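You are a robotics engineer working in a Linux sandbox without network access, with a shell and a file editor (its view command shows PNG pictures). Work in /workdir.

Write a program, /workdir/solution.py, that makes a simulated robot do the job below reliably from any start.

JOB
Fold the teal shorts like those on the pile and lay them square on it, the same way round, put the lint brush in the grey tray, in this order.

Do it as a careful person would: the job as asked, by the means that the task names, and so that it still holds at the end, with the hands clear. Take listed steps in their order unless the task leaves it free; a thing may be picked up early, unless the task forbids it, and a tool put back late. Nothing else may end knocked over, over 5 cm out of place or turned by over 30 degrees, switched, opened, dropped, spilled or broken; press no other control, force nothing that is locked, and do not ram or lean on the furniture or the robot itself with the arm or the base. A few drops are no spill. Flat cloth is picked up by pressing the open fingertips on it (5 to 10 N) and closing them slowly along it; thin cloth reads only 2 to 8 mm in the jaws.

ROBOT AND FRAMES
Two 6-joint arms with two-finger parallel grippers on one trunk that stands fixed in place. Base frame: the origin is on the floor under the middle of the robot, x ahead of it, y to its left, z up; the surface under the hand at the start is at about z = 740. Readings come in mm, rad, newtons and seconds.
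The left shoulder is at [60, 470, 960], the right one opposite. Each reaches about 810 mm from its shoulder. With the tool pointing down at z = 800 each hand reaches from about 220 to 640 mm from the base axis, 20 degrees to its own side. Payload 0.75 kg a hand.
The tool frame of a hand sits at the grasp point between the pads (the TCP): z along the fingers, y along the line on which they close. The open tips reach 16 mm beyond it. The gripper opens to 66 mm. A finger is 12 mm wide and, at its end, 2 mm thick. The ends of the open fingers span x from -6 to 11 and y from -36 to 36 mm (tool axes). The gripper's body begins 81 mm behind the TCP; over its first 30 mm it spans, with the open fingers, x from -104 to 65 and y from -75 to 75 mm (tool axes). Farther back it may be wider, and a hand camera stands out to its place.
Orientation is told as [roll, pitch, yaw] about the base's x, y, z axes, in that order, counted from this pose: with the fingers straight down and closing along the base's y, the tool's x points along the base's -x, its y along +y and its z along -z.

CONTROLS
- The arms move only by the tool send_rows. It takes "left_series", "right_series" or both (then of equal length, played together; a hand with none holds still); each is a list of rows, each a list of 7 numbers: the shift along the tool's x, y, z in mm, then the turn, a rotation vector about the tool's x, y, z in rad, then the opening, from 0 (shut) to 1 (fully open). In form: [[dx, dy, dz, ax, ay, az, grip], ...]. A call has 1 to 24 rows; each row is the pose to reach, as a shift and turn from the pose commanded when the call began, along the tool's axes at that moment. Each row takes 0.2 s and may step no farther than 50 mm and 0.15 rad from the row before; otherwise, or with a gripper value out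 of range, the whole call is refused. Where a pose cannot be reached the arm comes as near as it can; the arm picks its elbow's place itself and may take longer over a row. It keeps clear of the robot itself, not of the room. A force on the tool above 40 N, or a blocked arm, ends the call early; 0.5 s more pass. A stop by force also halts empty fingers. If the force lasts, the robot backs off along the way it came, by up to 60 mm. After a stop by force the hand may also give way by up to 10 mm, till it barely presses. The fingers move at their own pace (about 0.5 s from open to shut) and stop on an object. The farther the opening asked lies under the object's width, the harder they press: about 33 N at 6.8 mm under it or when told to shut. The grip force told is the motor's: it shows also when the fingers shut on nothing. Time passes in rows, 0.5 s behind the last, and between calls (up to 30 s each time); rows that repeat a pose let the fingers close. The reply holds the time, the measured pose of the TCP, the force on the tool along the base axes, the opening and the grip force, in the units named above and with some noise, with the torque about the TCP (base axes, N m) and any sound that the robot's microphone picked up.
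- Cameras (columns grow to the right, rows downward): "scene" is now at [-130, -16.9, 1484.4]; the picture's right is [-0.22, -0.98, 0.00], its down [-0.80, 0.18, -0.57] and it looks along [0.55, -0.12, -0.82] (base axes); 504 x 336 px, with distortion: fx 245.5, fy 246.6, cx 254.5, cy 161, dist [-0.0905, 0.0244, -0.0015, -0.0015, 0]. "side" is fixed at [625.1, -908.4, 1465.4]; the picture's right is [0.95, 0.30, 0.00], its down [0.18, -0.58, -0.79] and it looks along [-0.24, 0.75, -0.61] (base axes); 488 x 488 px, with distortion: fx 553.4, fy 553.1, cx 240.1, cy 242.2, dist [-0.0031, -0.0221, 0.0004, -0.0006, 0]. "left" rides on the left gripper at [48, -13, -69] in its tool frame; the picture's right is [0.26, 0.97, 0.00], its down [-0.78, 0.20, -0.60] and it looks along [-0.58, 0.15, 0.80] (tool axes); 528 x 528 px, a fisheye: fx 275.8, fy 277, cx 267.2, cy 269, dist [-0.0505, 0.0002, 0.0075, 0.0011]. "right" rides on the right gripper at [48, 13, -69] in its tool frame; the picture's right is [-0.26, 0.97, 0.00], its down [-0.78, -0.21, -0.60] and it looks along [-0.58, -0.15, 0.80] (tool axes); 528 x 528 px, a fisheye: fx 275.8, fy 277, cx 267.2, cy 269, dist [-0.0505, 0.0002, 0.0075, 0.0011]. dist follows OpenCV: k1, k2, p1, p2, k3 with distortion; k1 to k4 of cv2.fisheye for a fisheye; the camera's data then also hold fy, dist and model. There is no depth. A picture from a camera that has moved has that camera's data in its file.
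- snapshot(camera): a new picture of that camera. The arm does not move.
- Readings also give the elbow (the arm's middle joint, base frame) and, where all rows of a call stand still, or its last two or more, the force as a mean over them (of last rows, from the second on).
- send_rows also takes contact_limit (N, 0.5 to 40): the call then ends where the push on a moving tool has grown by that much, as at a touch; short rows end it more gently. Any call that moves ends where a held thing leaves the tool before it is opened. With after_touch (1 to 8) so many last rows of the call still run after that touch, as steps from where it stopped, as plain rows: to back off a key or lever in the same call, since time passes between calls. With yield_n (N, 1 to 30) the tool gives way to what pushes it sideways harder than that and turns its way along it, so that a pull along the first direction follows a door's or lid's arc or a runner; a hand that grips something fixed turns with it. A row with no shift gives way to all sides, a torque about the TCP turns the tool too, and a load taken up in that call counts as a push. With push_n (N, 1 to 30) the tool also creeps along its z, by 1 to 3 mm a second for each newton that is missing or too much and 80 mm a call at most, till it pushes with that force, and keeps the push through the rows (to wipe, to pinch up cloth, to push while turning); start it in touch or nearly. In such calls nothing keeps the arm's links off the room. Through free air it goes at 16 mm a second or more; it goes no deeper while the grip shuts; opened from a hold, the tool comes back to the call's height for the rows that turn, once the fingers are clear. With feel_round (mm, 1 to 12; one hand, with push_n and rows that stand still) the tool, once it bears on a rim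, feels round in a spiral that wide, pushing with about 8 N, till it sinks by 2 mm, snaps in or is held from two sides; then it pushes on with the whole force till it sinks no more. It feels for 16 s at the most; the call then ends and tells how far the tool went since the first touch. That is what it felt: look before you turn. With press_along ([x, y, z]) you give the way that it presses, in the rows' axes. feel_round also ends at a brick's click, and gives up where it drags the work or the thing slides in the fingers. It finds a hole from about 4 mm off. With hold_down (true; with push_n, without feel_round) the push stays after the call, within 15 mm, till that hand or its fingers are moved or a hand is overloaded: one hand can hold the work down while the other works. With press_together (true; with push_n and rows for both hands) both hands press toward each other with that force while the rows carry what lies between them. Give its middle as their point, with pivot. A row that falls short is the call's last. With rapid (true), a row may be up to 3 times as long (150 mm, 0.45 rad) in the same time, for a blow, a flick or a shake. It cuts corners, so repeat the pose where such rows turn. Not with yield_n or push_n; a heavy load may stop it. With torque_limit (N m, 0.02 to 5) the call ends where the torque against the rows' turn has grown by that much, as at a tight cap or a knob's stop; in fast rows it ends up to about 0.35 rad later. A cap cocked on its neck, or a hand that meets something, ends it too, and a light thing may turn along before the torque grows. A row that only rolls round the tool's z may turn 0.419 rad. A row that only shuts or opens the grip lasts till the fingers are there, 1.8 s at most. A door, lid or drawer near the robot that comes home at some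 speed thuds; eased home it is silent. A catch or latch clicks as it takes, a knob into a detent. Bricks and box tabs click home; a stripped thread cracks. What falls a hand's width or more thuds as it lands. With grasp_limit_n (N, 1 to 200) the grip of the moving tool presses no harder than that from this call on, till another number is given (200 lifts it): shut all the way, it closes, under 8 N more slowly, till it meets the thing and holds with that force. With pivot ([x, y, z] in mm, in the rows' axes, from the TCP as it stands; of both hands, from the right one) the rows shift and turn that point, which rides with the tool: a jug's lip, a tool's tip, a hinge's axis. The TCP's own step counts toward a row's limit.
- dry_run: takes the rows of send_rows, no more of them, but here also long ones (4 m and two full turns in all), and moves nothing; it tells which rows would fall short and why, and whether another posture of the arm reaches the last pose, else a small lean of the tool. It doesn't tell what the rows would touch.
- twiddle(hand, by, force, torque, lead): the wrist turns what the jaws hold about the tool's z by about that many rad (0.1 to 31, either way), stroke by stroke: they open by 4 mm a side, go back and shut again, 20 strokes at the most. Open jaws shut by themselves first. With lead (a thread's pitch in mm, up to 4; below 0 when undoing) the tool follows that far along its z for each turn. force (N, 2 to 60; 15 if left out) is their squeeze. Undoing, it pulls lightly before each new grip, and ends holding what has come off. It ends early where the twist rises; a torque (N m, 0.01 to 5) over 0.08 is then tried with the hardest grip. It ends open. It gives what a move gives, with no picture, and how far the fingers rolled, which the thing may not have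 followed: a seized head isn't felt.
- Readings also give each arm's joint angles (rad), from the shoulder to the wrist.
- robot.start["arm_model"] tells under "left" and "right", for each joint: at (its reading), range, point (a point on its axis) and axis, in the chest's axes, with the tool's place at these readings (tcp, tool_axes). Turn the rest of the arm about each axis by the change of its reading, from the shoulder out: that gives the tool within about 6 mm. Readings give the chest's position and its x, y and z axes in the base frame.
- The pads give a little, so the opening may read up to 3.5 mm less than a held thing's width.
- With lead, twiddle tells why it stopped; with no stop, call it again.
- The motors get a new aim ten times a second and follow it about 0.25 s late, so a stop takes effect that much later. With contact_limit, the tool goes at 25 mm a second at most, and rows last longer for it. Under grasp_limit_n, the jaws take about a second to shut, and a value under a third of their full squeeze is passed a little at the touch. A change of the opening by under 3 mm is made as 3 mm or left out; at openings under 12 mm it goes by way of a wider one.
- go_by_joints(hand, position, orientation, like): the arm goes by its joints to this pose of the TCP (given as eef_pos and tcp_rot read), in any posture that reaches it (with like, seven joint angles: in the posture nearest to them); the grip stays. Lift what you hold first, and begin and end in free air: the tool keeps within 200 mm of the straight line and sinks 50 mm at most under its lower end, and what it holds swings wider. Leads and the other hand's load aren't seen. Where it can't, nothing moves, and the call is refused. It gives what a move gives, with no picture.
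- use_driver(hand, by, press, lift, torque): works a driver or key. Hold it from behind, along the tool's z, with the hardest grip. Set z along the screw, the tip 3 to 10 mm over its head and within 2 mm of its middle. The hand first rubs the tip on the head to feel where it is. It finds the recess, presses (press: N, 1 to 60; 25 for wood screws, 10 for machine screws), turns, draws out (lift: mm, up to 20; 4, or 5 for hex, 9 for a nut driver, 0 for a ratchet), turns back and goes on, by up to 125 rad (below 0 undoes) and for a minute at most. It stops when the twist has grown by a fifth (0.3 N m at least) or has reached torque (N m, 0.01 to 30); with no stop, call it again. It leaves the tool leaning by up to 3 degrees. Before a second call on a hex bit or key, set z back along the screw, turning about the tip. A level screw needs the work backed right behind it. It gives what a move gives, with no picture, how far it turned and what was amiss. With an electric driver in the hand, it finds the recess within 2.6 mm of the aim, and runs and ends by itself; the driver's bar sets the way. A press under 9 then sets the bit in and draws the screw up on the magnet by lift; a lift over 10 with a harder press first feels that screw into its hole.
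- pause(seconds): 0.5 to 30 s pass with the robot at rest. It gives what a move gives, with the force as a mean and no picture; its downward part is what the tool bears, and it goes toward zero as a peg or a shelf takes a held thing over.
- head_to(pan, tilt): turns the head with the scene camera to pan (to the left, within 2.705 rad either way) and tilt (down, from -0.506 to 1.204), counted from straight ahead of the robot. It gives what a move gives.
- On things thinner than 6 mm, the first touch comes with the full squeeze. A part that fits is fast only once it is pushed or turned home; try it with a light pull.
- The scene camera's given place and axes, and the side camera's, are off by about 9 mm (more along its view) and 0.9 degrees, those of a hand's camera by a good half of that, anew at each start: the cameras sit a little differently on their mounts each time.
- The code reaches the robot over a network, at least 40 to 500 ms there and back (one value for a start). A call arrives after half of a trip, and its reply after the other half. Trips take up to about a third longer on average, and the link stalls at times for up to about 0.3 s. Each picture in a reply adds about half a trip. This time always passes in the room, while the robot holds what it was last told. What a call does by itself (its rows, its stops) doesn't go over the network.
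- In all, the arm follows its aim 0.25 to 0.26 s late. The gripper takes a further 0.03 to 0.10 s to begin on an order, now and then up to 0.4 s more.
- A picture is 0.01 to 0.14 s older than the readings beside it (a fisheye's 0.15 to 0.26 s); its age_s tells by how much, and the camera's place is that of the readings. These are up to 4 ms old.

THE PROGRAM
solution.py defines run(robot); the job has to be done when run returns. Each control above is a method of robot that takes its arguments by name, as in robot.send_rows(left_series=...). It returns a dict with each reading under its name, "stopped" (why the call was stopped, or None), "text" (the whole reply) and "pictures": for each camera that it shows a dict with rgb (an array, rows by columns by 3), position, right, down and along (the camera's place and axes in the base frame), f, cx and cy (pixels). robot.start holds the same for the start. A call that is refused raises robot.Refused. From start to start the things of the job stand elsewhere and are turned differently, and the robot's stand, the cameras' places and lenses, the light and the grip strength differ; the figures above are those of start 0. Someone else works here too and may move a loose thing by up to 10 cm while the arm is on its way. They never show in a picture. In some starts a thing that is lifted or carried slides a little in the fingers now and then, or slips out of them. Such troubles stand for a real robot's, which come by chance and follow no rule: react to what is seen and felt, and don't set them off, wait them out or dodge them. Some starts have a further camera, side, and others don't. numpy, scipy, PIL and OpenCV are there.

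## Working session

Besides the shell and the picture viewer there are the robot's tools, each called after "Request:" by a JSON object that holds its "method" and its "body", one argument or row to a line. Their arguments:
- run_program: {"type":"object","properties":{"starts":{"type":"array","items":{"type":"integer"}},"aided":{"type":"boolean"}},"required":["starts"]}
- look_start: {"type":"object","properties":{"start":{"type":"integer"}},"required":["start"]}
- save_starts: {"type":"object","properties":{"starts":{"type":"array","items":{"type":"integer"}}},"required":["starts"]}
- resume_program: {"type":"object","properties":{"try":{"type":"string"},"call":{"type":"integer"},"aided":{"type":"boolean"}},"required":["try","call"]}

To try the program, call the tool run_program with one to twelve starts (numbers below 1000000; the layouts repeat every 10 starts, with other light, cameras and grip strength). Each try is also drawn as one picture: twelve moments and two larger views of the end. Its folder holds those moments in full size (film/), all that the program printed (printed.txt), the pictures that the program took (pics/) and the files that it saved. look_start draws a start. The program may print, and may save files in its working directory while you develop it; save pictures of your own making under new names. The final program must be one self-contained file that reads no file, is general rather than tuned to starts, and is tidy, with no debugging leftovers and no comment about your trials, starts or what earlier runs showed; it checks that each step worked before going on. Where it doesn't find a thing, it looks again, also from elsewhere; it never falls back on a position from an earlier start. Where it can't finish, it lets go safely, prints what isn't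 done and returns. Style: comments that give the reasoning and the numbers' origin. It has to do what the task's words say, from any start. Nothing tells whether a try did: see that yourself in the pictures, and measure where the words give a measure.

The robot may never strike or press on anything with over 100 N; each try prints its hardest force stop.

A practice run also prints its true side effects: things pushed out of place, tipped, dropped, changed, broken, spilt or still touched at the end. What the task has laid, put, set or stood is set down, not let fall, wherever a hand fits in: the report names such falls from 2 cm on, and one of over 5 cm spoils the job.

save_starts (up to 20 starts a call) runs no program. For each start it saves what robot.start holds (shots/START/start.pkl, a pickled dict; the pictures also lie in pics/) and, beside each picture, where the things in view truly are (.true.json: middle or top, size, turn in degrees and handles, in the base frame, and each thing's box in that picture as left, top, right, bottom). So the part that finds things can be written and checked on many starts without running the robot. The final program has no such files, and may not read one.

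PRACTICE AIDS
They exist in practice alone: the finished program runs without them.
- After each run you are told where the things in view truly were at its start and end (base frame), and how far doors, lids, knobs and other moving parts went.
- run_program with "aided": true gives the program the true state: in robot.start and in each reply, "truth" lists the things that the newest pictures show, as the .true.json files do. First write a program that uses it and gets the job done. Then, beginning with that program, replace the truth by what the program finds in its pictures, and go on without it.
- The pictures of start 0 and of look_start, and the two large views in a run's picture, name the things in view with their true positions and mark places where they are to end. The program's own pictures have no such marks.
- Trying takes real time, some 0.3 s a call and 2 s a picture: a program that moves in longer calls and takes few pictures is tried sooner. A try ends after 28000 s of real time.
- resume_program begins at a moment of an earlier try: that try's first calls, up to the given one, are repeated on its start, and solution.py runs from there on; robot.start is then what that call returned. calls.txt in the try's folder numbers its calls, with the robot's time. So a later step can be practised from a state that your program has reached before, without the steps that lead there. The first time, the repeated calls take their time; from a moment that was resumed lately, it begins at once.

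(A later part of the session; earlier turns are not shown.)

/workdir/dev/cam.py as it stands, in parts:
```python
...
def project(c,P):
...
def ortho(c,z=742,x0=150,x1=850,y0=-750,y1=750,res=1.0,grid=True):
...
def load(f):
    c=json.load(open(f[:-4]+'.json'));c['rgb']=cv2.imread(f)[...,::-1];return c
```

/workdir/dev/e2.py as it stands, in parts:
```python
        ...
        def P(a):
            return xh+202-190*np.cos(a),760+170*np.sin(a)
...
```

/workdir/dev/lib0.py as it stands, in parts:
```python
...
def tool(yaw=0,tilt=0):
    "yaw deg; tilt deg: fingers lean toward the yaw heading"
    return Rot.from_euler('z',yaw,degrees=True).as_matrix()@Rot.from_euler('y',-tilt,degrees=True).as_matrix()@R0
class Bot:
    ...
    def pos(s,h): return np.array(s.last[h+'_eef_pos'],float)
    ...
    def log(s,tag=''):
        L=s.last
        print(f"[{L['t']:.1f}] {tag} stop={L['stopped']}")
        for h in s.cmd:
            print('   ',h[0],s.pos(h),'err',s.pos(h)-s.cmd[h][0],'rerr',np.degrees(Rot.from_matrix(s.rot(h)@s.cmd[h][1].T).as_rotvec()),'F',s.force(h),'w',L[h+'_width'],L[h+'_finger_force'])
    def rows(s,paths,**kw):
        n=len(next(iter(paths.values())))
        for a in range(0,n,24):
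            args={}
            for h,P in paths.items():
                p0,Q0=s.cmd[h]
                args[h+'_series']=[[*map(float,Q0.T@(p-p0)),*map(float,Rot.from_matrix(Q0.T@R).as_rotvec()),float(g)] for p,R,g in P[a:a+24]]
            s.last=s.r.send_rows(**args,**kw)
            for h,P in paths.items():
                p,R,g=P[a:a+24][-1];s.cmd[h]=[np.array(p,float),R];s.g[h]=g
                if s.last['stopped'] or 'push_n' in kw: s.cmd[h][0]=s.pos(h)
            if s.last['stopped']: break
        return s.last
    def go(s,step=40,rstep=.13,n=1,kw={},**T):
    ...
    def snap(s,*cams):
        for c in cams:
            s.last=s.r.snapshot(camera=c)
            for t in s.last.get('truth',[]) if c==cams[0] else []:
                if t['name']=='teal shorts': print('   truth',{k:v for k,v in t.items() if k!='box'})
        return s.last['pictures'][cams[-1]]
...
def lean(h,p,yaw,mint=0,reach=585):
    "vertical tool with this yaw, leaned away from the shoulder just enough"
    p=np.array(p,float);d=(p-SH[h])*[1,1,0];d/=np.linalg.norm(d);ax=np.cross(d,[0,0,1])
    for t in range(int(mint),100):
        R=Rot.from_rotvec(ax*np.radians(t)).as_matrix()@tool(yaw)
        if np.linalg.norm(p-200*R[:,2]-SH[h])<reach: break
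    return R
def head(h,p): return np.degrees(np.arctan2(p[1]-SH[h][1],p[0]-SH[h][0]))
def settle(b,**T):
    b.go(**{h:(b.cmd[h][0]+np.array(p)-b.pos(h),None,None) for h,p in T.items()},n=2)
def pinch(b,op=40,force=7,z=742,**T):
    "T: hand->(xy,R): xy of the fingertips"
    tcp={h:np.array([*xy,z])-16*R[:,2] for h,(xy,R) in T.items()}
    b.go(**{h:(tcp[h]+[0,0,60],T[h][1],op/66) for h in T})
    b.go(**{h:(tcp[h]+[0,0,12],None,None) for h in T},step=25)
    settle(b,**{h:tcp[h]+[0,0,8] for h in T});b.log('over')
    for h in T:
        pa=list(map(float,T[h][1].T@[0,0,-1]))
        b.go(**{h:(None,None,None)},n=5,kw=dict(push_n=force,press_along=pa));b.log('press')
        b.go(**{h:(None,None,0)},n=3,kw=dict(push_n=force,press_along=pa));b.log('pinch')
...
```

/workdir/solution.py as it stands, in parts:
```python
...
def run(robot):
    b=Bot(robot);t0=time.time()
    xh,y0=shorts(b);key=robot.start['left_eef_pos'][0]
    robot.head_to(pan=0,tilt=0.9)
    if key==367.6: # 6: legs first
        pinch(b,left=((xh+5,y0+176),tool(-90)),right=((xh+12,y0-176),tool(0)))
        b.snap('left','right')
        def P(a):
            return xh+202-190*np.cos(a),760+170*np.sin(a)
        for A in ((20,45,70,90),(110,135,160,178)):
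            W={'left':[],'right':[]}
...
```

View /workdir/dev/m2.png

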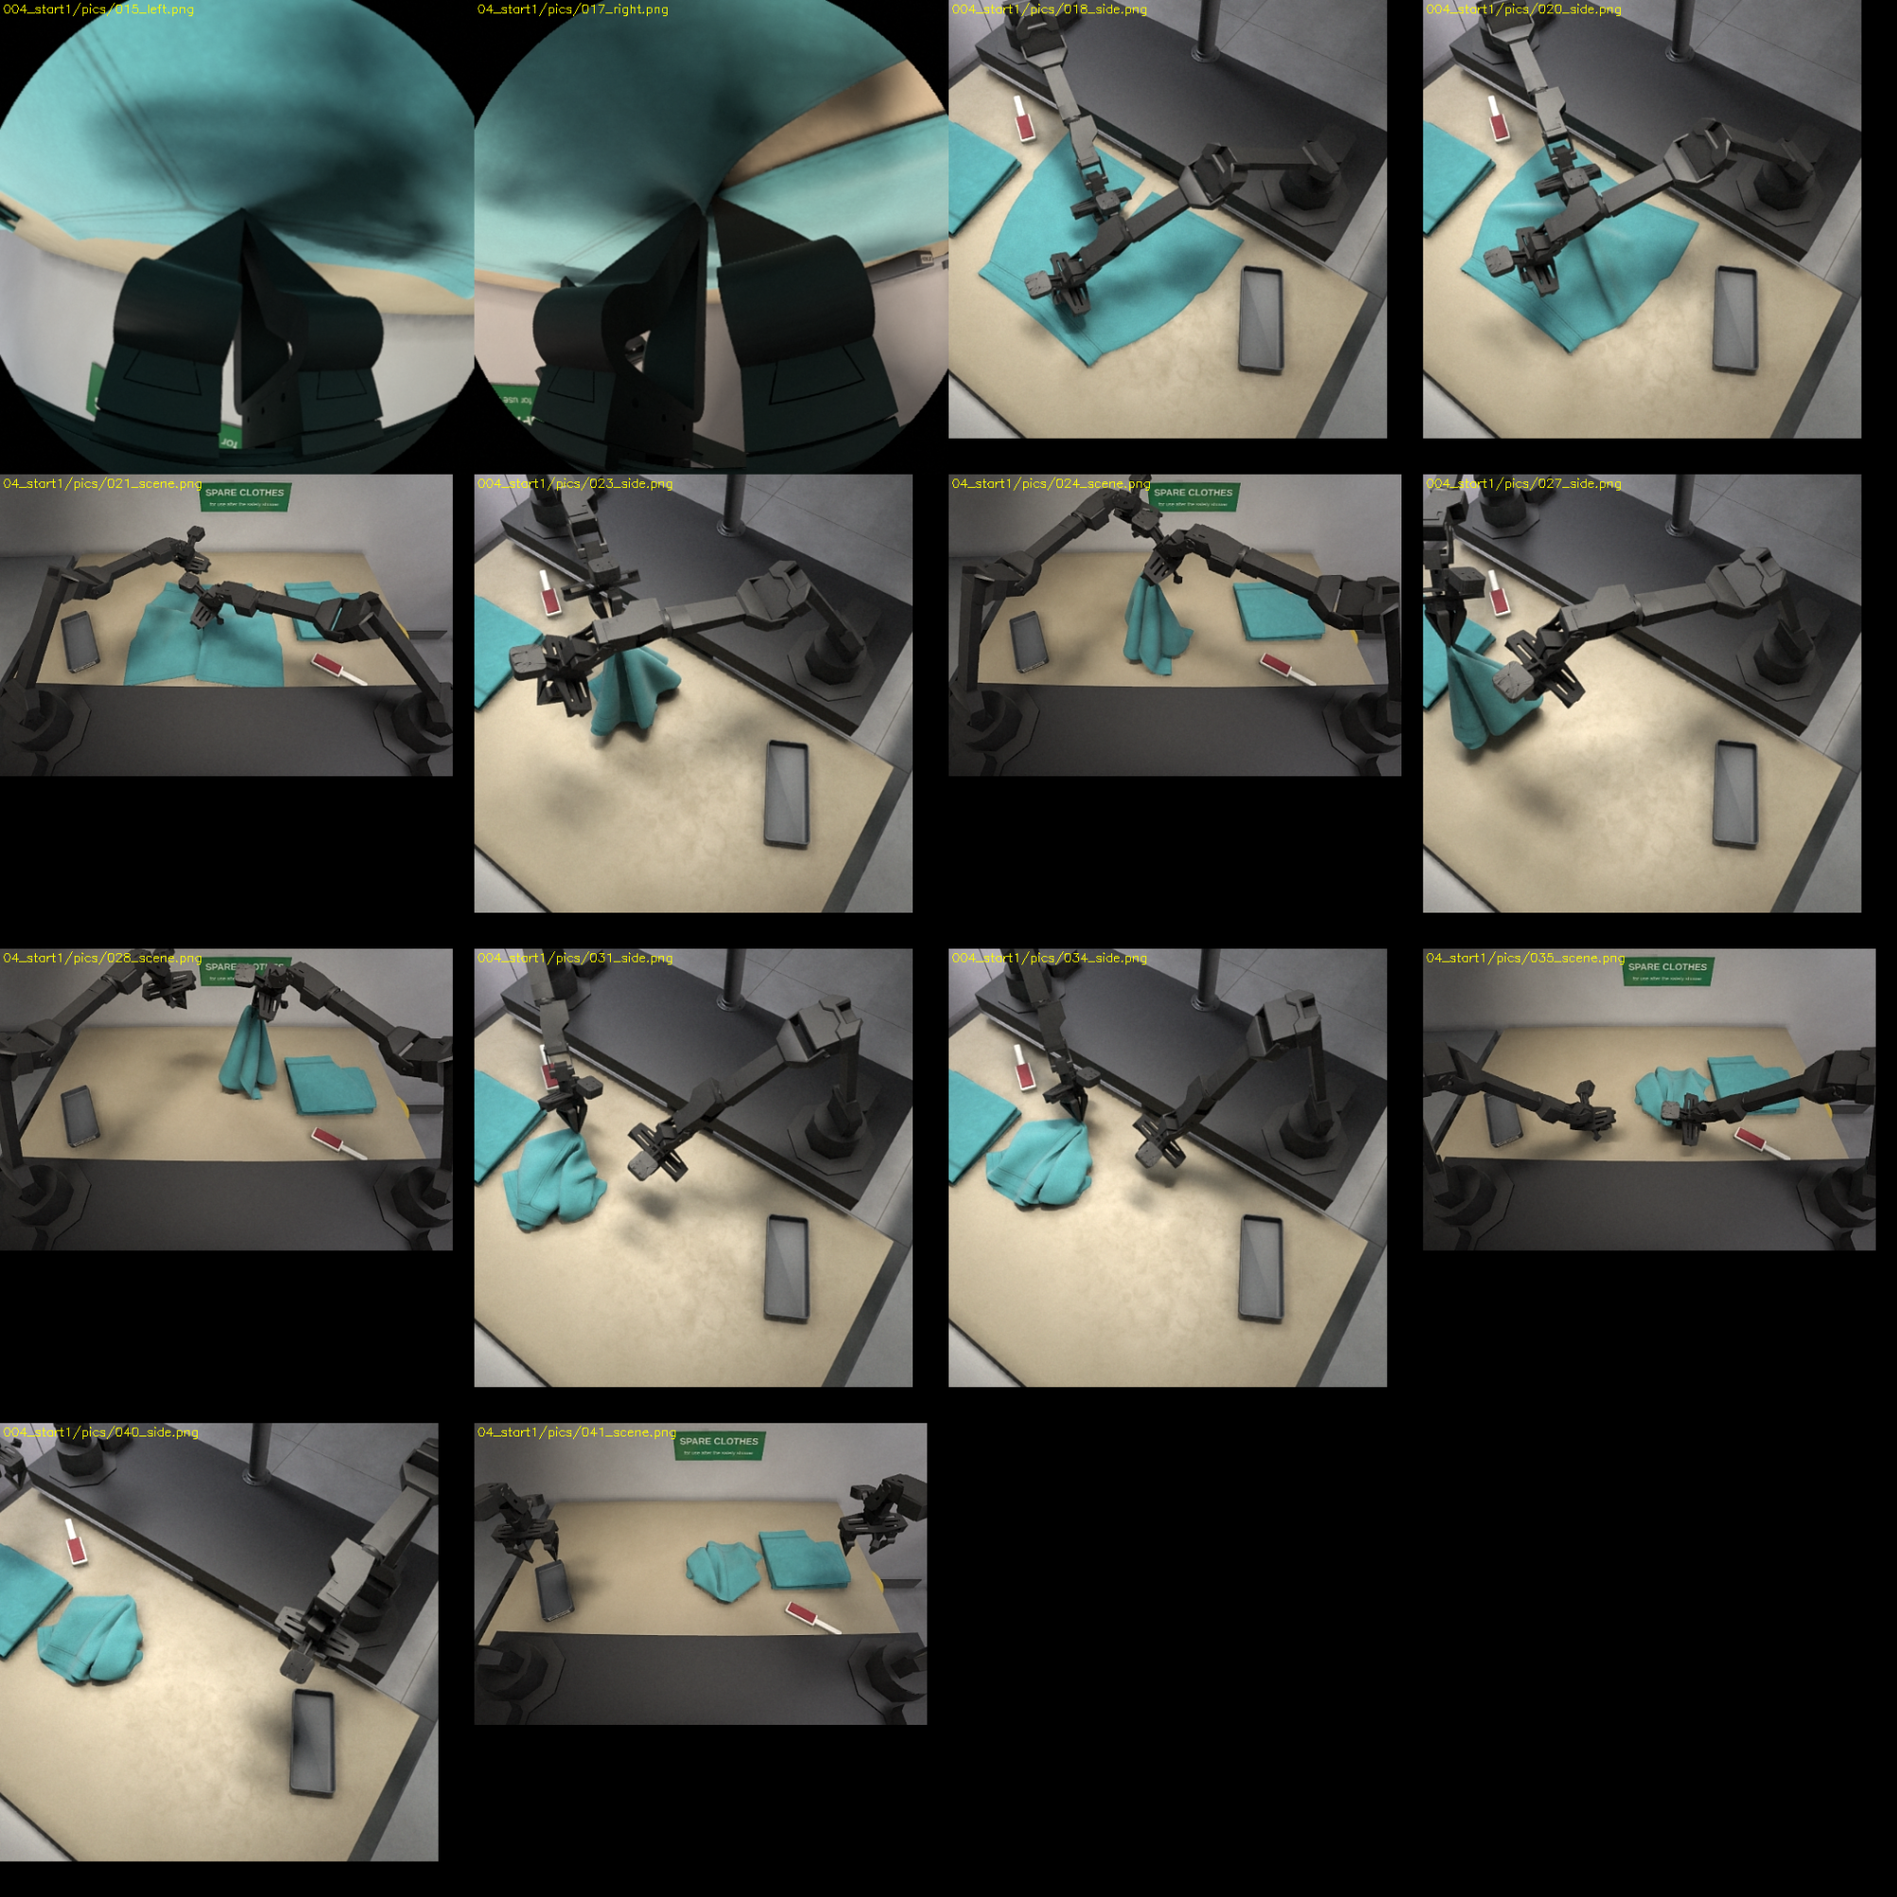

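View /workdir/dev/m.png

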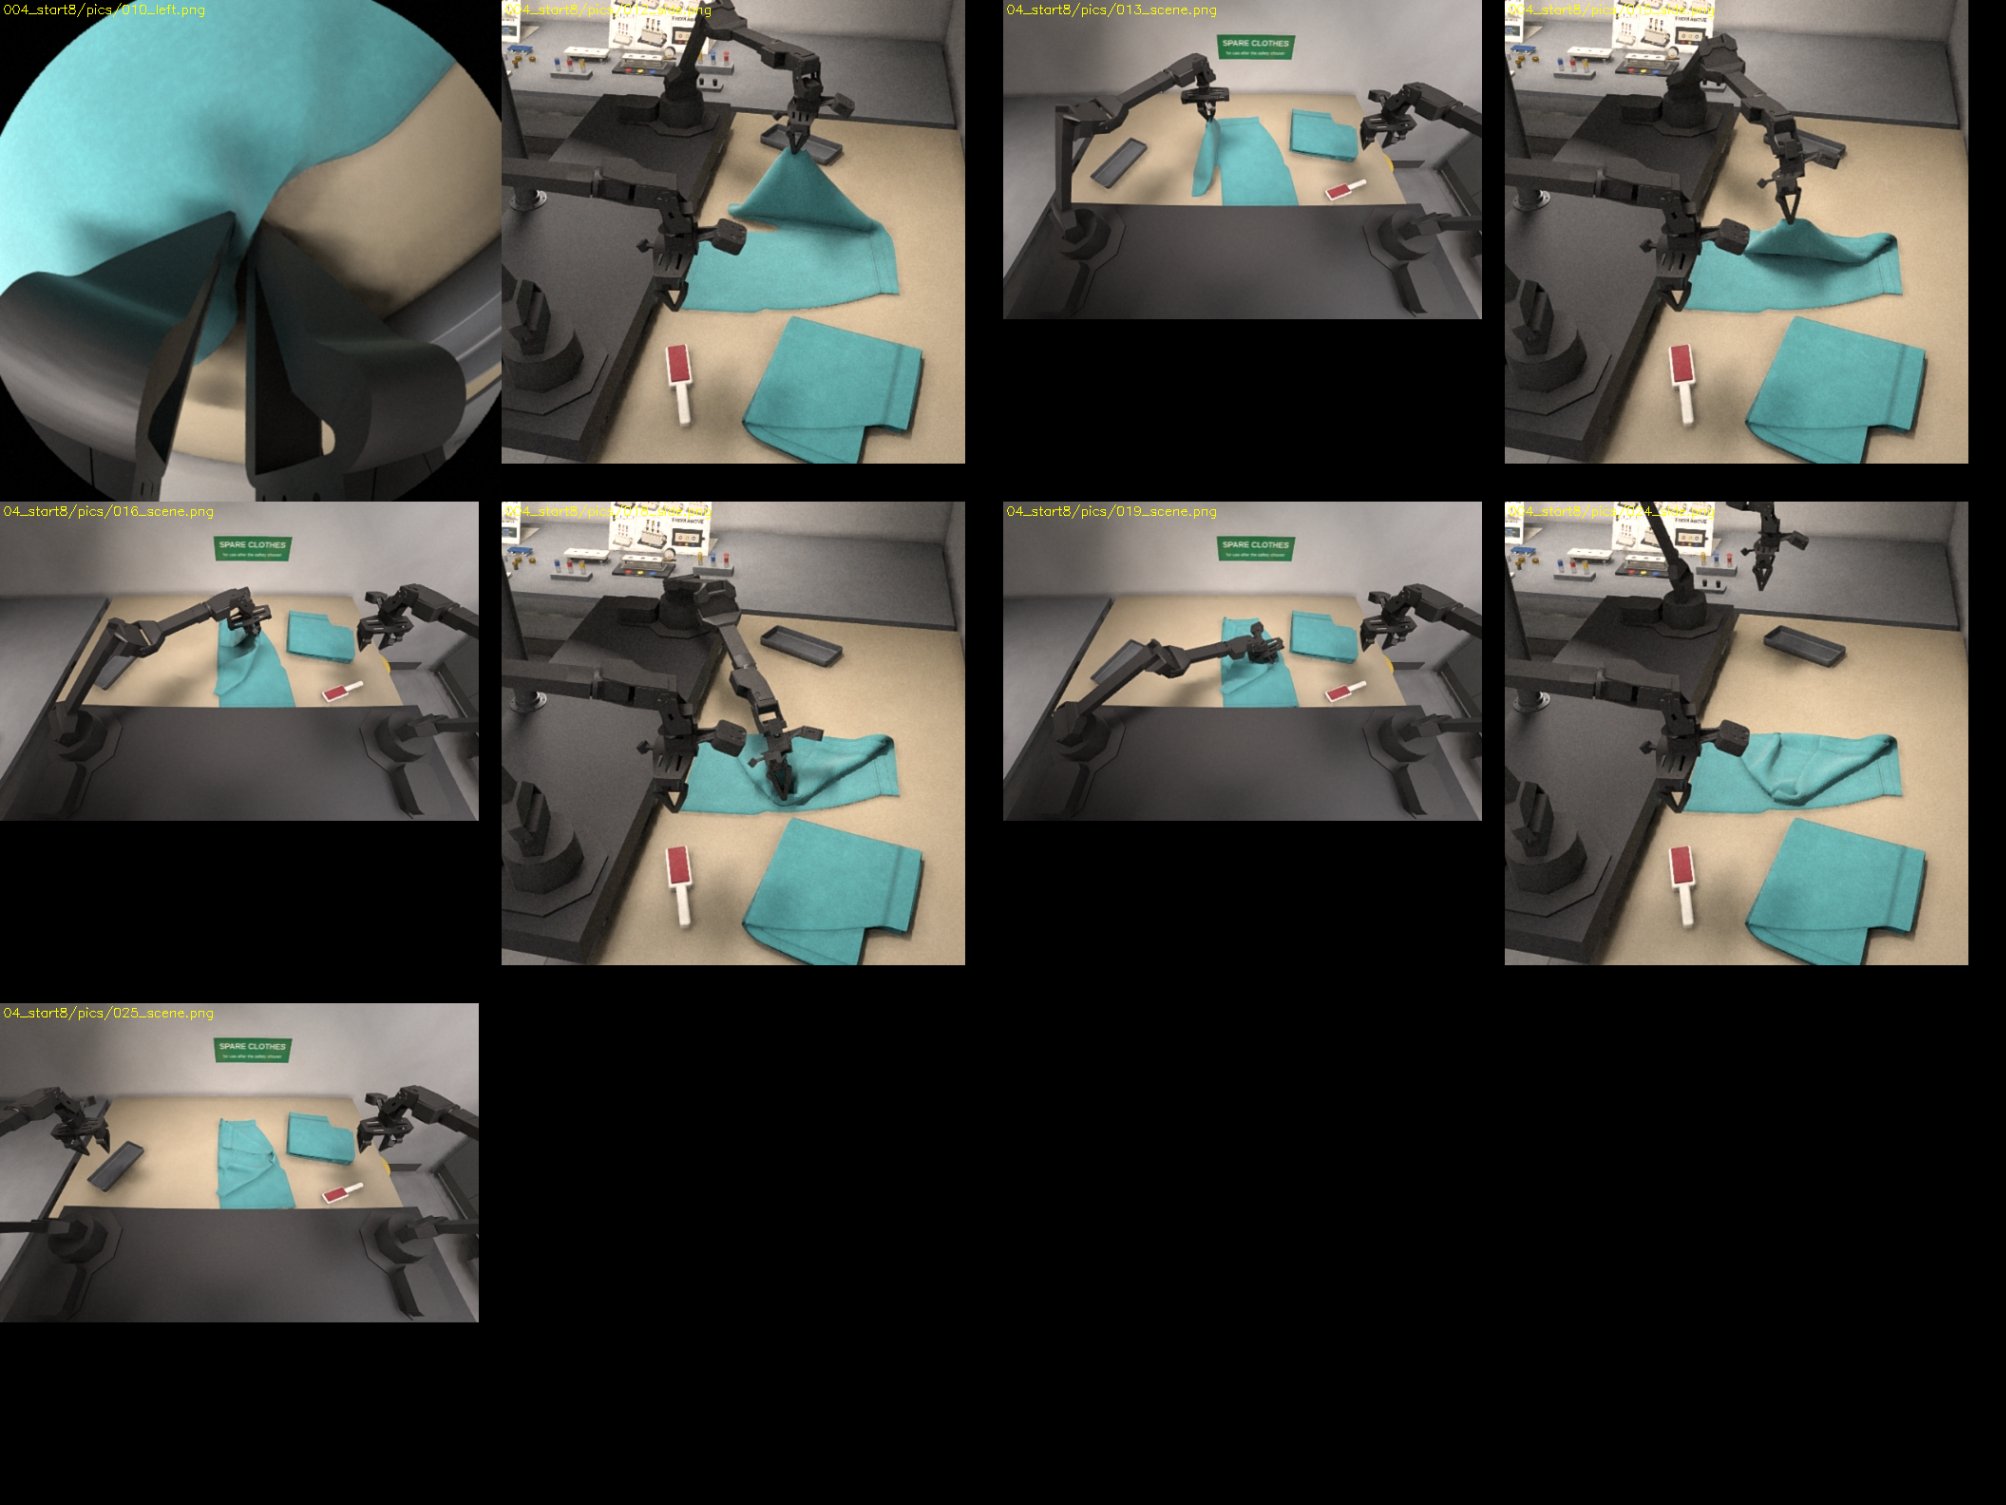

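```bash
cd /workdir/dev; cat > templ.py <<'E'
# half outline of the flat shorts, measured from side pictures aligned on the true corners
from cam import *
from scipy.optimize import least_squares
from scipy.ndimage import map_coordinates
def tealness(rgb):
    f=rgb.astype(np.float32)+4
    return np.log(np.sqrt(f[...,1]*f[...,2])/f[...,0])
out=[]
for i in (0,2,3,6,7,8,9,13):
    c=load(f'../shots/{i}/pics/000_side.png');t=json.load(open(f'../shots/{i}/pics/000_side.true.json'))['things'][0]
    xw=t['neck'][0];y0=t['neck'][1]
    im=ortho(c,743,xw-530,xw+50,y0-370,y0+370,1,False)
    T=cv2.GaussianBlur(tealness(im[...,::-1]),(0,0),1.5)
    m=(T>0.25).astype(np.uint8);n,l=cv2.connectedComponents(m);m=l==l[200,370]
    ys,xs=np.nonzero(m);P=np.c_[xs,ys].astype(np.float32)
    q=[P[np.argmax(P@d)] for d in([-1,1.5],[1,1.5],[1,-2],[-1,-2])]
    H=cv2.getPerspectiveTransform(np.float32(q),np.float32([[370-317,530],[370+317,530],[370+197,50],[370-197,50]]))
    w=cv2.warpPerspective(m.astype(np.float32),H,(740,580));out.append(w)
M=np.median(out,0)>.5
for u in list(range(2,300,20))+[270,280,286,290,294,298,305,315,330,350,380,410,440,476]:
    r=M[50+u];xs=np.nonzero(r)[0];inn=np.nonzero(~r[300:440])[0]
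    print(u,370-xs[0],xs[-1]-370,(70-inn[0],inn[-1]-70) if len(inn) else '')
E
python3 templ.py
```

```text
2 200 200 
22 197 201 
42 197 204 
62 208 216 
82 219 227 
102 229 237 
122 239 246 
142 247 255 
162 255 262 
182 262 269 
202 268 276 
222 272 281 
242 276 285 
262 279 289 
282 281 290 
270 279 289 
280 280 290 
286 281 291 
290 283 293 (np.int64(-3), np.int64(11))
294 286 296 (np.int64(3), np.int64(15))
298 289 299 (np.int64(7), np.int64(18))
305 294 304 (np.int64(11), np.int64(21))
315 296 306 (np.int64(14), np.int64(25))
330 298 308 (np.int64(16), np.int64(27))
350 300 310 (np.int64(18), np.int64(30))
380 305 313 (np.int64(22), np.int64(33))
410 309 315 (np.int64(25), np.int64(36))
440 313 318 (np.int64(27), np.int64(39))
476 318 319 (np.int64(33), np.int64(43))
```

```bash
cd /workdir/dev; cat > fitcam.py <<'E'
from cam import *
from scipy.optimize import least_squares
from scipy.ndimage import map_coordinates
from scipy.spatial.transform import Rotation as Rot
np.set_printoptions(precision=1,suppress=True,linewidth=200)
HALF=[(0,0),(0,197),(40,198),(60,210),(100,231),(140,249),(180,263),(220,274),(260,282),(285,285),(305,297),(480,317),(480,37),(330,21),(305,16),(294,8),(288,0)]
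def outline(step=8):
    H=np.array(HALF,float);P=np.vstack([H,H[-2:0:-1]*[1,-1],H[:1]]);pts=[];nr=[]
    for a,b in zip(P[:-1],P[1:]):
        L=np.linalg.norm(b-a);n=max(1,int(L/step));t=(b-a)/L
        for f in (np.arange(n)+.5)/n: pts.append(a+f*(b-a));nr.append([-t[1],t[0]])
    return np.array(pts),np.array(nr)
def moved(c,x):
    R=Rot.from_rotvec(np.radians(x[:3])).as_matrix();d=dict(c)
    for k in('right','down','along'): d[k]=R@np.array(c[k])
    d['position']=np.array(c['position'])+x[3:6];return d
def fit(c,xw,y0):
    f=cv2.GaussianBlur(c['rgb'].astype(np.float32),(0,0),1)+4
    T=np.log(np.sqrt(f[...,1]*f[...,2])/f[...,0]);V=f[...,1]
    p,n=outline();P=np.c_[xw-p[:,0],y0+p[:,1],np.full(len(p),742.5)];N=np.c_[-n[:,0],n[:,1],0*n[:,0]]
    x=np.zeros(6)
    for rad in(30,20,10,5,4):
        d=moved(c,x);uv=project(d,P);nn=project(d,P+N)-uv;tt=project(d,P+np.cross(N,[0,0,1]))-uv
        tt/=np.linalg.norm(tt,axis=1)[:,None]+1e-9;m=np.c_[tt[:,1],-tt[:,0]];m*=np.sign((m*nn).sum(1))[:,None]
        s=np.arange(-rad,rad+.1,.5);Q=uv[:,None]+s[None,:,None]*m[:,None]
        t=map_coordinates(T,[Q[...,1],Q[...,0]],order=1);v=map_coordinates(V,[Q[...,1],Q[...,0]],order=1)
        g=(t[:,:-6]-t[:,6:])*(v[:,6:]>70)*(v[:,:-6]>60);k=g.argmax(1);ok=g.max(1)>.3
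        E=uv+s[k+3][:,None]*m
        r=least_squares(lambda x:np.r_[((project(moved(c,x),P[ok])-E[ok])*m[ok]).sum(1),x[3:]/5],x,loss='soft_l1');x=r.x
    return x,ok.sum(),np.median(abs(r.fun))
if __name__=='__main__':
  for i in range(20):
    s=pickle.load(open(f'../shots/{i}/start.pkl','rb'));t=json.load(open(f'../shots/{i}/pics/000_scene.true.json'))['things'][0]
    print(i,end=' ')
    for h in('left','right','scene'):
        x,n,e=fit(s['pictures'][h],*t['neck'][:2]);print(h[0],x,n,round(e,2),end='   ')
    print()
E
python3 fitcam.py; python3 -c "
from fitcam import *
for r,fs,xw,y0 in(('003_start6',['000_right','004_right','006_right','009_right'],695,60),('004_start6',['000_left','011_left','013_right','019_left','021_right'],695,60),('004_start1',['000_left','015_left'],695,110)):
  for f in fs:
    try: print(r,f,fit(load(f'../runs/{r}/pics/{f}.png'),xw,y0))
    except Exception as e: print(r,f,e)
"; ls ../runs/004_start6/pics/*png
```

```text
0 l [ 0.9 -0.5 -1.5  8.  14.9 -6.9] 182 0.48   r [ 0.8 -1.5  2.4  3.4 -9.6 -6.6] 178 0.51   s [ -0.7  -0.8  -0.7  -9.5  -2.4 -10. ] 234 0.02   
1 l [-2.2  3.9  3.9 -1.6  2.1  8.3] 157 0.5   r [-3.  -3.7  0.5 -7.   8.5 -7.6] 215 0.5   s [ 0.5 -0.9  0.3 -6.1  2.  -0.1] 256 0.48   
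2 l [ 0.  -1.1  1.4 -5.3  2.9  3.7] 209 0.5   r [  3.4  -2.   -0.2 -13.   11.6  -6.7] 221 0.51   s [ -0.5  -0.1  -0.2 -20.3   1.    1. ] 239 0.11   
3 l [ 1.1  1.3 -4.2  6.1  4.5 -5.5] 211 0.5   r [ 1.4  2.5  2.1 -0.3 -6.   8.2] 219 0.49   s [ 0.   0.6 -0.6 -6.1  1.  -5.5] 261 0.02   
4 l [-1.8 -1.  -1.3 -8.   6.1 -6.1] 203 0.53   r [ -1.6  -0.6   4.9   6.8 -13.3  -7.9] 170 0.55   s [  0.2  -0.9  -0.1 -32.    5.2  -3.5] 259 0.48   
5 l [-2.1  0.8  4.3 -4.6 -8.3  9.9] 200 0.52   r [  1.1  -3.6  -0.7 -17.1   9.   -3.8] 224 0.51   s [  0.1  -0.6  -0.3 -17.3   0.   -4.2] 259 0.05   
6 l [ 0.  -1.  -0.4 -7.7 -0.3 -1.3] 197 0.53   r [ 2.9  1.5 -3.5 -2.8  3.5 -1. ] 206 0.52   s [ -0.8  -0.6  -0.6 -28.1   2.4 -16.6] 232 0.48   
7 l [ 0.  -2.7 -1.7 -5.2 16.6 -5.7] 161 0.34   r [ 2.5 -1.6 -3.1 -9.5 12.1 -4.3] 228 0.5   s [ -0.1   0.1   0.2 -10.3   6.4  -2.2] 270 0.02   
8 l [-3.2  2.8  3.8 -1.9  3.8 -7.3] 210 0.51   r [  1.4  -1.6   6.1  -5.8  -1.4 -10.4] 233 0.47   s [ -0.3  -0.4   0.1 -13.5   1.    2.4] 264 0.01   
9 l [ 1.9 -1.3 -5.5  1.7  4.7 -7.7] 200 0.51   r [-0.7  0.2 -3.8  0.5  6.1 -5.5] 184 0.55   s [ -1.4   0.5   1.  -18.6   8.7  -1.7] 222 0.05   
10 l [  2.1  -0.2  -0.5   0.4   2.4 -14.9] 193 0.52   r [-0.1 -2.2  2.3 -0.5 -1.5 -4.8] 234 0.49   s [  0.3  -0.2   0.2 -16.7  -1.3  11.1] 261 0.01   
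11 l [ -2.1   3.8   4.   13.3  -0.1 -11.2] 119 0.51   r [-2.2 -3.7  1.3 -9.8 -1.  -4.4] 159 0.52   s [ -0.2  -1.   -0.  -10.4   5.5  -9.5] 265 0.03   
12 l [ 1.  -0.7  0.9 -7.5 -6.6  1.7] 211 0.5   r [ 3.9 -1.6 -0.8 -2.5 -3.6 -9.5] 141 0.52   s [ -0.3  -0.1   0.2  -3.4   0.7 -13.6] 257 0.02   
13 l [ 0.5  1.4 -4.7  1.7 -2.  -6.4] 212 0.48   r [ 1.4  3.   1.2 -1.  -3.3  3.5] 214 0.49   s [  0.   -0.2   0.3  -5.6  -0.6 -12.4] 265 0.02   
14 l [-1.2 -1.1 -0.9 -3.3  4.7 -1.4] 186 0.59   r [-1.4 -0.8  4.8  3.2 -7.2 -7.8] 173 0.51   s [ -0.6  -1.    0.8 -23.3   1.2   0.9] 249 0.47   
15 l [-1.7  0.5  4.5 -2.6 -5.   4.2] 191 0.52   r [ 2.4 -3.9 -0.9 -9.2  6.8 -6. ] 229 0.47   s [  0.    0.1   0.5 -24.   -8.7   5.7] 226 0.02   
16 l [ 0.1 -0.3 -0.8 -1.3  1.2 -2.1] 114 0.52   r [ 2.3  1.3 -2.8 -3.5  2.9  5.5] 225 0.48   s [-0.1 -0.5  0.9 -9.   2.7 -4.7] 263 0.05   
17 l [ 2.1 -2.6 -1.9 -6.1 -4.8 -0.8] 175 0.56   r [ 2.4 -1.2 -3.1 -9.4 13.6 -7.7] 242 0.48   s [ 0.3 -0.3  0.   0.9  3.3 -6.6] 252 0.03   
18 l [-2.1  3.2  5.5  1.3 -0.4  6.7] 184 0.53   r [  0.9  -1.9   6.9  -3.2  -3.1 -15.3] 200 0.53   s [ -0.6  -0.2  -0.1 -28.5  -6.1   4.2] 254 0.03   
19 l [ 2.2 -1.5 -5.1 -8.8 -4.3  0.2] 217 0.5   r [ 1.2  0.7 -4.2  7.1 -9.8 -7. ] 146 0.51   s [  0.2  -1.2  -0.2 -19.   -0.4  -4.5] 259 0.49   
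003_start6 000_right (array([ 2.9,  1.5, -3.5, -2.8,  3.5, -1. ]), np.int64(206), np.float64(0.5184315646413793))
003_start6 004_right (array([ 2.5, -0.3, -4.3,  3.4,  5.8, -0.7]), np.int64(46), np.float64(0.45650336764400823))
003_start6 006_right (array([ 8. ,  2.8, -5.1,  2.4, -1.7, 12. ]), np.int64(53), np.float64(0.10436058013711379))
003_start6 009_right (array([ 7.7,  4. , -5.9,  4.4,  2.1, 11.8]), np.int64(37), np.float64(0.08581269484396903))
004_start6 000_left (array([ 0. , -1. , -0.4, -7.7, -0.3, -1.3]), np.int64(197), np.float64(0.5257859174811832))
004_start6 011_left [Errno 2] No such file or directory: '../runs/004_start6/pics/011_left.json'
004_start6 013_right [Errno 2] No such file or directory: '../runs/004_start6/pics/013_right.json'
004_start6 019_left (array([-0.8,  0.3,  0. , -0.4,  5.2, -7.3]), np.int64(19), np.float64(0.4945381770205146))
004_start6 021_right [Errno 2] No such file or directory: '../runs/004_start6/pics/021_right.json'
004_start1 000_left (array([-2.2,  3.9,  3.9, -1.6,  2.1,  8.3]), np.int64(157), np.float64(0.5039271104890215))
004_start1 015_left (array([ 1.7,  3.6, 20.8, -0. , -0. ,  0. ]), np.int64(13), np.float64(0.5034782003335594))
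../runs/004_start6/pics/000_left.png
../runs/004_start6/pics/000_right.png
../runs/004_start6/pics/000_scene.png
../runs/004_start6/pics/000_side.png
../runs/004_start6/pics/010_left.png
../runs/004_start6/pics/011_right.png
../runs/004_start6/pics/014_side.png
../runs/004_start6/pics/015_scene.png
../runs/004_start6/pics/017_side.png
../runs/004_start6/pics/018_scene.png
../runs/004_start6/pics/019_left.png
../runs/004_start6/pics/020_right.png
../runs/004_start6/pics/025_side.png
../runs/004_start6/pics/026_scene.png
```

```bash
cd /workdir; python3 - <<'E'
s=open('dev/lib0.py').read()
s=s[:s.index('def pinch(')]
s=s.replace("""if t['name']=='teal shorts': print('   truth',{k:v for k,v in t.items() if k!='box'})""","""if t['name']=='teal shorts': print('   truth',np.int32(t['own_corners']).tolist(),t['neck'],t['top_z'],t['lies_open'])""")
s=s.replace("""        for h in s.cmd:
            print(""","""        for h in s.moved:
            print(""").replace("        n=len(next(iter(paths.values())))","        s.moved=list(paths);n=len(next(iter(paths.values())))")
s+='''
def pinch(b,op=36,force=7,z=742,**T):
    "T: hand->(xy,R): xy of the fingertips"
    tcp={h:np.array([*xy,z])-16*R[:,2] for h,(xy,R) in T.items()}
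    b.go(**{h:[(tcp[h]+[0,0,70],T[h][1],op/66),(tcp[h]+[0,0,18],None,None)] for h in T})
    settle(b,**{h:tcp[h]+[0,0,10] for h in T});b.log('over')
    pa=list(map(float,next(iter(T.values()))[1].T@[0,0,-1]))
    b.go(**{h:(None,None,None) for h in T},n=6,kw=dict(push_n=force,press_along=pa));b.log('press')
    b.go(**{h:(None,None,0) for h in T},n=1,kw=dict(push_n=force,press_along=pa));b.log('pinch')
    b.go(**{h:(b.cmd[h][0]+[0,0,35],None,None) for h in T},n=2)
    for h in T: b.cmd[h][0]=b.pos(h)+[0,0,3]
    b.log('up')
def release(b,*H,op=.5,d=(0,0,70)):
    b.go(**{h:(None,None,op) for h in H})
    b.go(**{h:(b.cmd[h][0]+d,None,None) for h in H},step=25)
def park(b):
    b.go(left=((300,450,1000),tool(0),1),right=((300,-450,1000),tool(0),1),step=50,rstep=.149)
def shorts(b):
    t=[t for t in b.r.start['truth'] if t['name']=='teal shorts'][0]
    return t['own_corners'][0][0],t['centre'][1]
def which(robot):
    K=KEYS
    return K.get(tuple(robot.start['left_eef_pos']))
'''
import pickle
K={tuple(pickle.load(open(f'shots/{i}/start.pkl','rb'))['left_eef_pos']):i for i in range(20)}
s=s.replace('KEYS',repr(K))
open('dev/lib0.py','w').write(s)
E
cat > dev/e3.py <<'E'
def run(robot):
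    b=Bot(robot);t0=time.time()
    xh,y0=shorts(b);xw=xh+480;key=which(robot)
    robot.head_to(pan=0,tilt=0.9)
    def path(h,pts,yaw,step=25):
        b.go(step=step,**{h:[(p,lean(h,p,yaw,reach=595),None) for p in pts]});b.log('path');b.snap('side')
    if key in(7,17): # hem corner, rolling
        H=815 if key==7 else 880
        b.go(right=((300,-450,1000),tool(0),1))
        pinch(b,left=((xh+20,y0+290),tool(0)))
        path('left',[(xh+40,y0+250,H),(xh+110,y0+100,H)],0)
        path('left',[(xh+110,y0-100,H)],0)
        path('left',[(xh+60,y0-230,H-10),(xh+20,y0-285,775)],0)
        release(b,'left');park(b);b.snap('side','scene')
    elif key in(8,18): # mid edge, rolling
        u=300 if key==8 else 220;v=275 if key==8 else 255;H=810
        b.go(right=((300,-450,1000),tool(0),1))
        pinch(b,left=((xw-u,y0+v),tool(0)))
        path('left',[(xw-u,y0+v-30,H),(xw-u,y0+100,H)],0)
        path('left',[(xw-u,y0-80,H)],0)
        path('left',[(xw-u,y0-v+40,H),(xw-u,y0-v+5,775)],0)
        release(b,'left');park(b);b.snap('side','scene')
    elif key in(6,2): # cross fold by line lift, then centre line
        x=xw-278;V=255
        pinch(b,left=((x,y0+V),tool(90)),right=((x,y0-V),tool(-90)))
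        def W(x,z): return dict(left=((x,y0+V,z),None,None),right=((x,y0-V,z),None,None))
        b.go(step=30,**W(x+20,900));b.snap('side')
        if key==6:
            b.go(step=30,**W(x+70,1050));b.log();b.snap('side')
            for X,Z in((x+60,1010),(x-20,930),(x-110,830),(x-135,768)): b.go(step=30,**W(X,Z))
        else:
            b.go(step=30,**W(x-80,1050));b.log();b.snap('side')
            for X,Z in((x-70,1010),(x+10,930),(x+100,830),(x+125,768)): b.go(step=30,**W(X,Z))
        b.log();release(b,'left','right');park(b);b.snap('side','scene')
    elif key in(3,13): # inner hem corners + waist centre
        if key==3:
            pinch(b,left=((xh+20,y0+55),tool(0)))
            path('left',[(xh+20,y0-50,785),(xh+20,y0-55,765)],0)
            release(b,'left');b.go(left=((400,300,950),tool(0),1));b.snap('side')
            pinch(b,right=((xh+20,y0-55),tool(0)),op=40)
        else:
            b.go(left=((400,300,950),tool(0),1))
            pinch(b,right=((xw-335,y0),tool(0)),op=66)
        b.snap('right')
        if key==3: path('right',[(xh+10,y0-80,900),(xh,y0-120,1060)],0);u=25
        else: path('right',[(xh+90,y0-40,850),(xh+40,y0-80,960)],0);u=25
        t=[t for t in b.last['truth'] if t['name']=='teal shorts'][0];p=np.array(t['neck'][:2])-[u+10,0]
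        b.snap('scene')
        pinch(b,left=(p,tool(head('left',p),20)))
        b.snap('left')
        L=(480-20 if key==3 else 335)-u-25
        def W(c,ang,z):
            d=L/2*np.array([np.cos(np.radians(ang)),np.sin(np.radians(ang)),0]);c=np.array([*c,z])
            return {'left':(c+d,lean('left',c+d,head('left',p)+(ang-20)*.6),None),'right':(c-d,lean('right',c-d,ang-20),None)}
        b.go(step=30,**W((440,20),30,1090));b.log();b.snap('side')
        b.go(step=30,**W((470,20),60,1100));b.go(step=30,**W((560,20),90,1100));b.log();b.snap('side')
        b.go(step=30,**W((550,20),90,1030));b.go(step=30,**W((440,20),90,900));b.snap('side')
        b.go(step=30,**W((320,20),90,800));b.go(step=30,**W((290,20),90,768));b.log()
        release(b,'left','right');park(b);b.snap('side','scene')
    print(time.time()-t0)
E
cat dev/lib0.py dev/e3.py > solution.py
```

```text
(no output)
```

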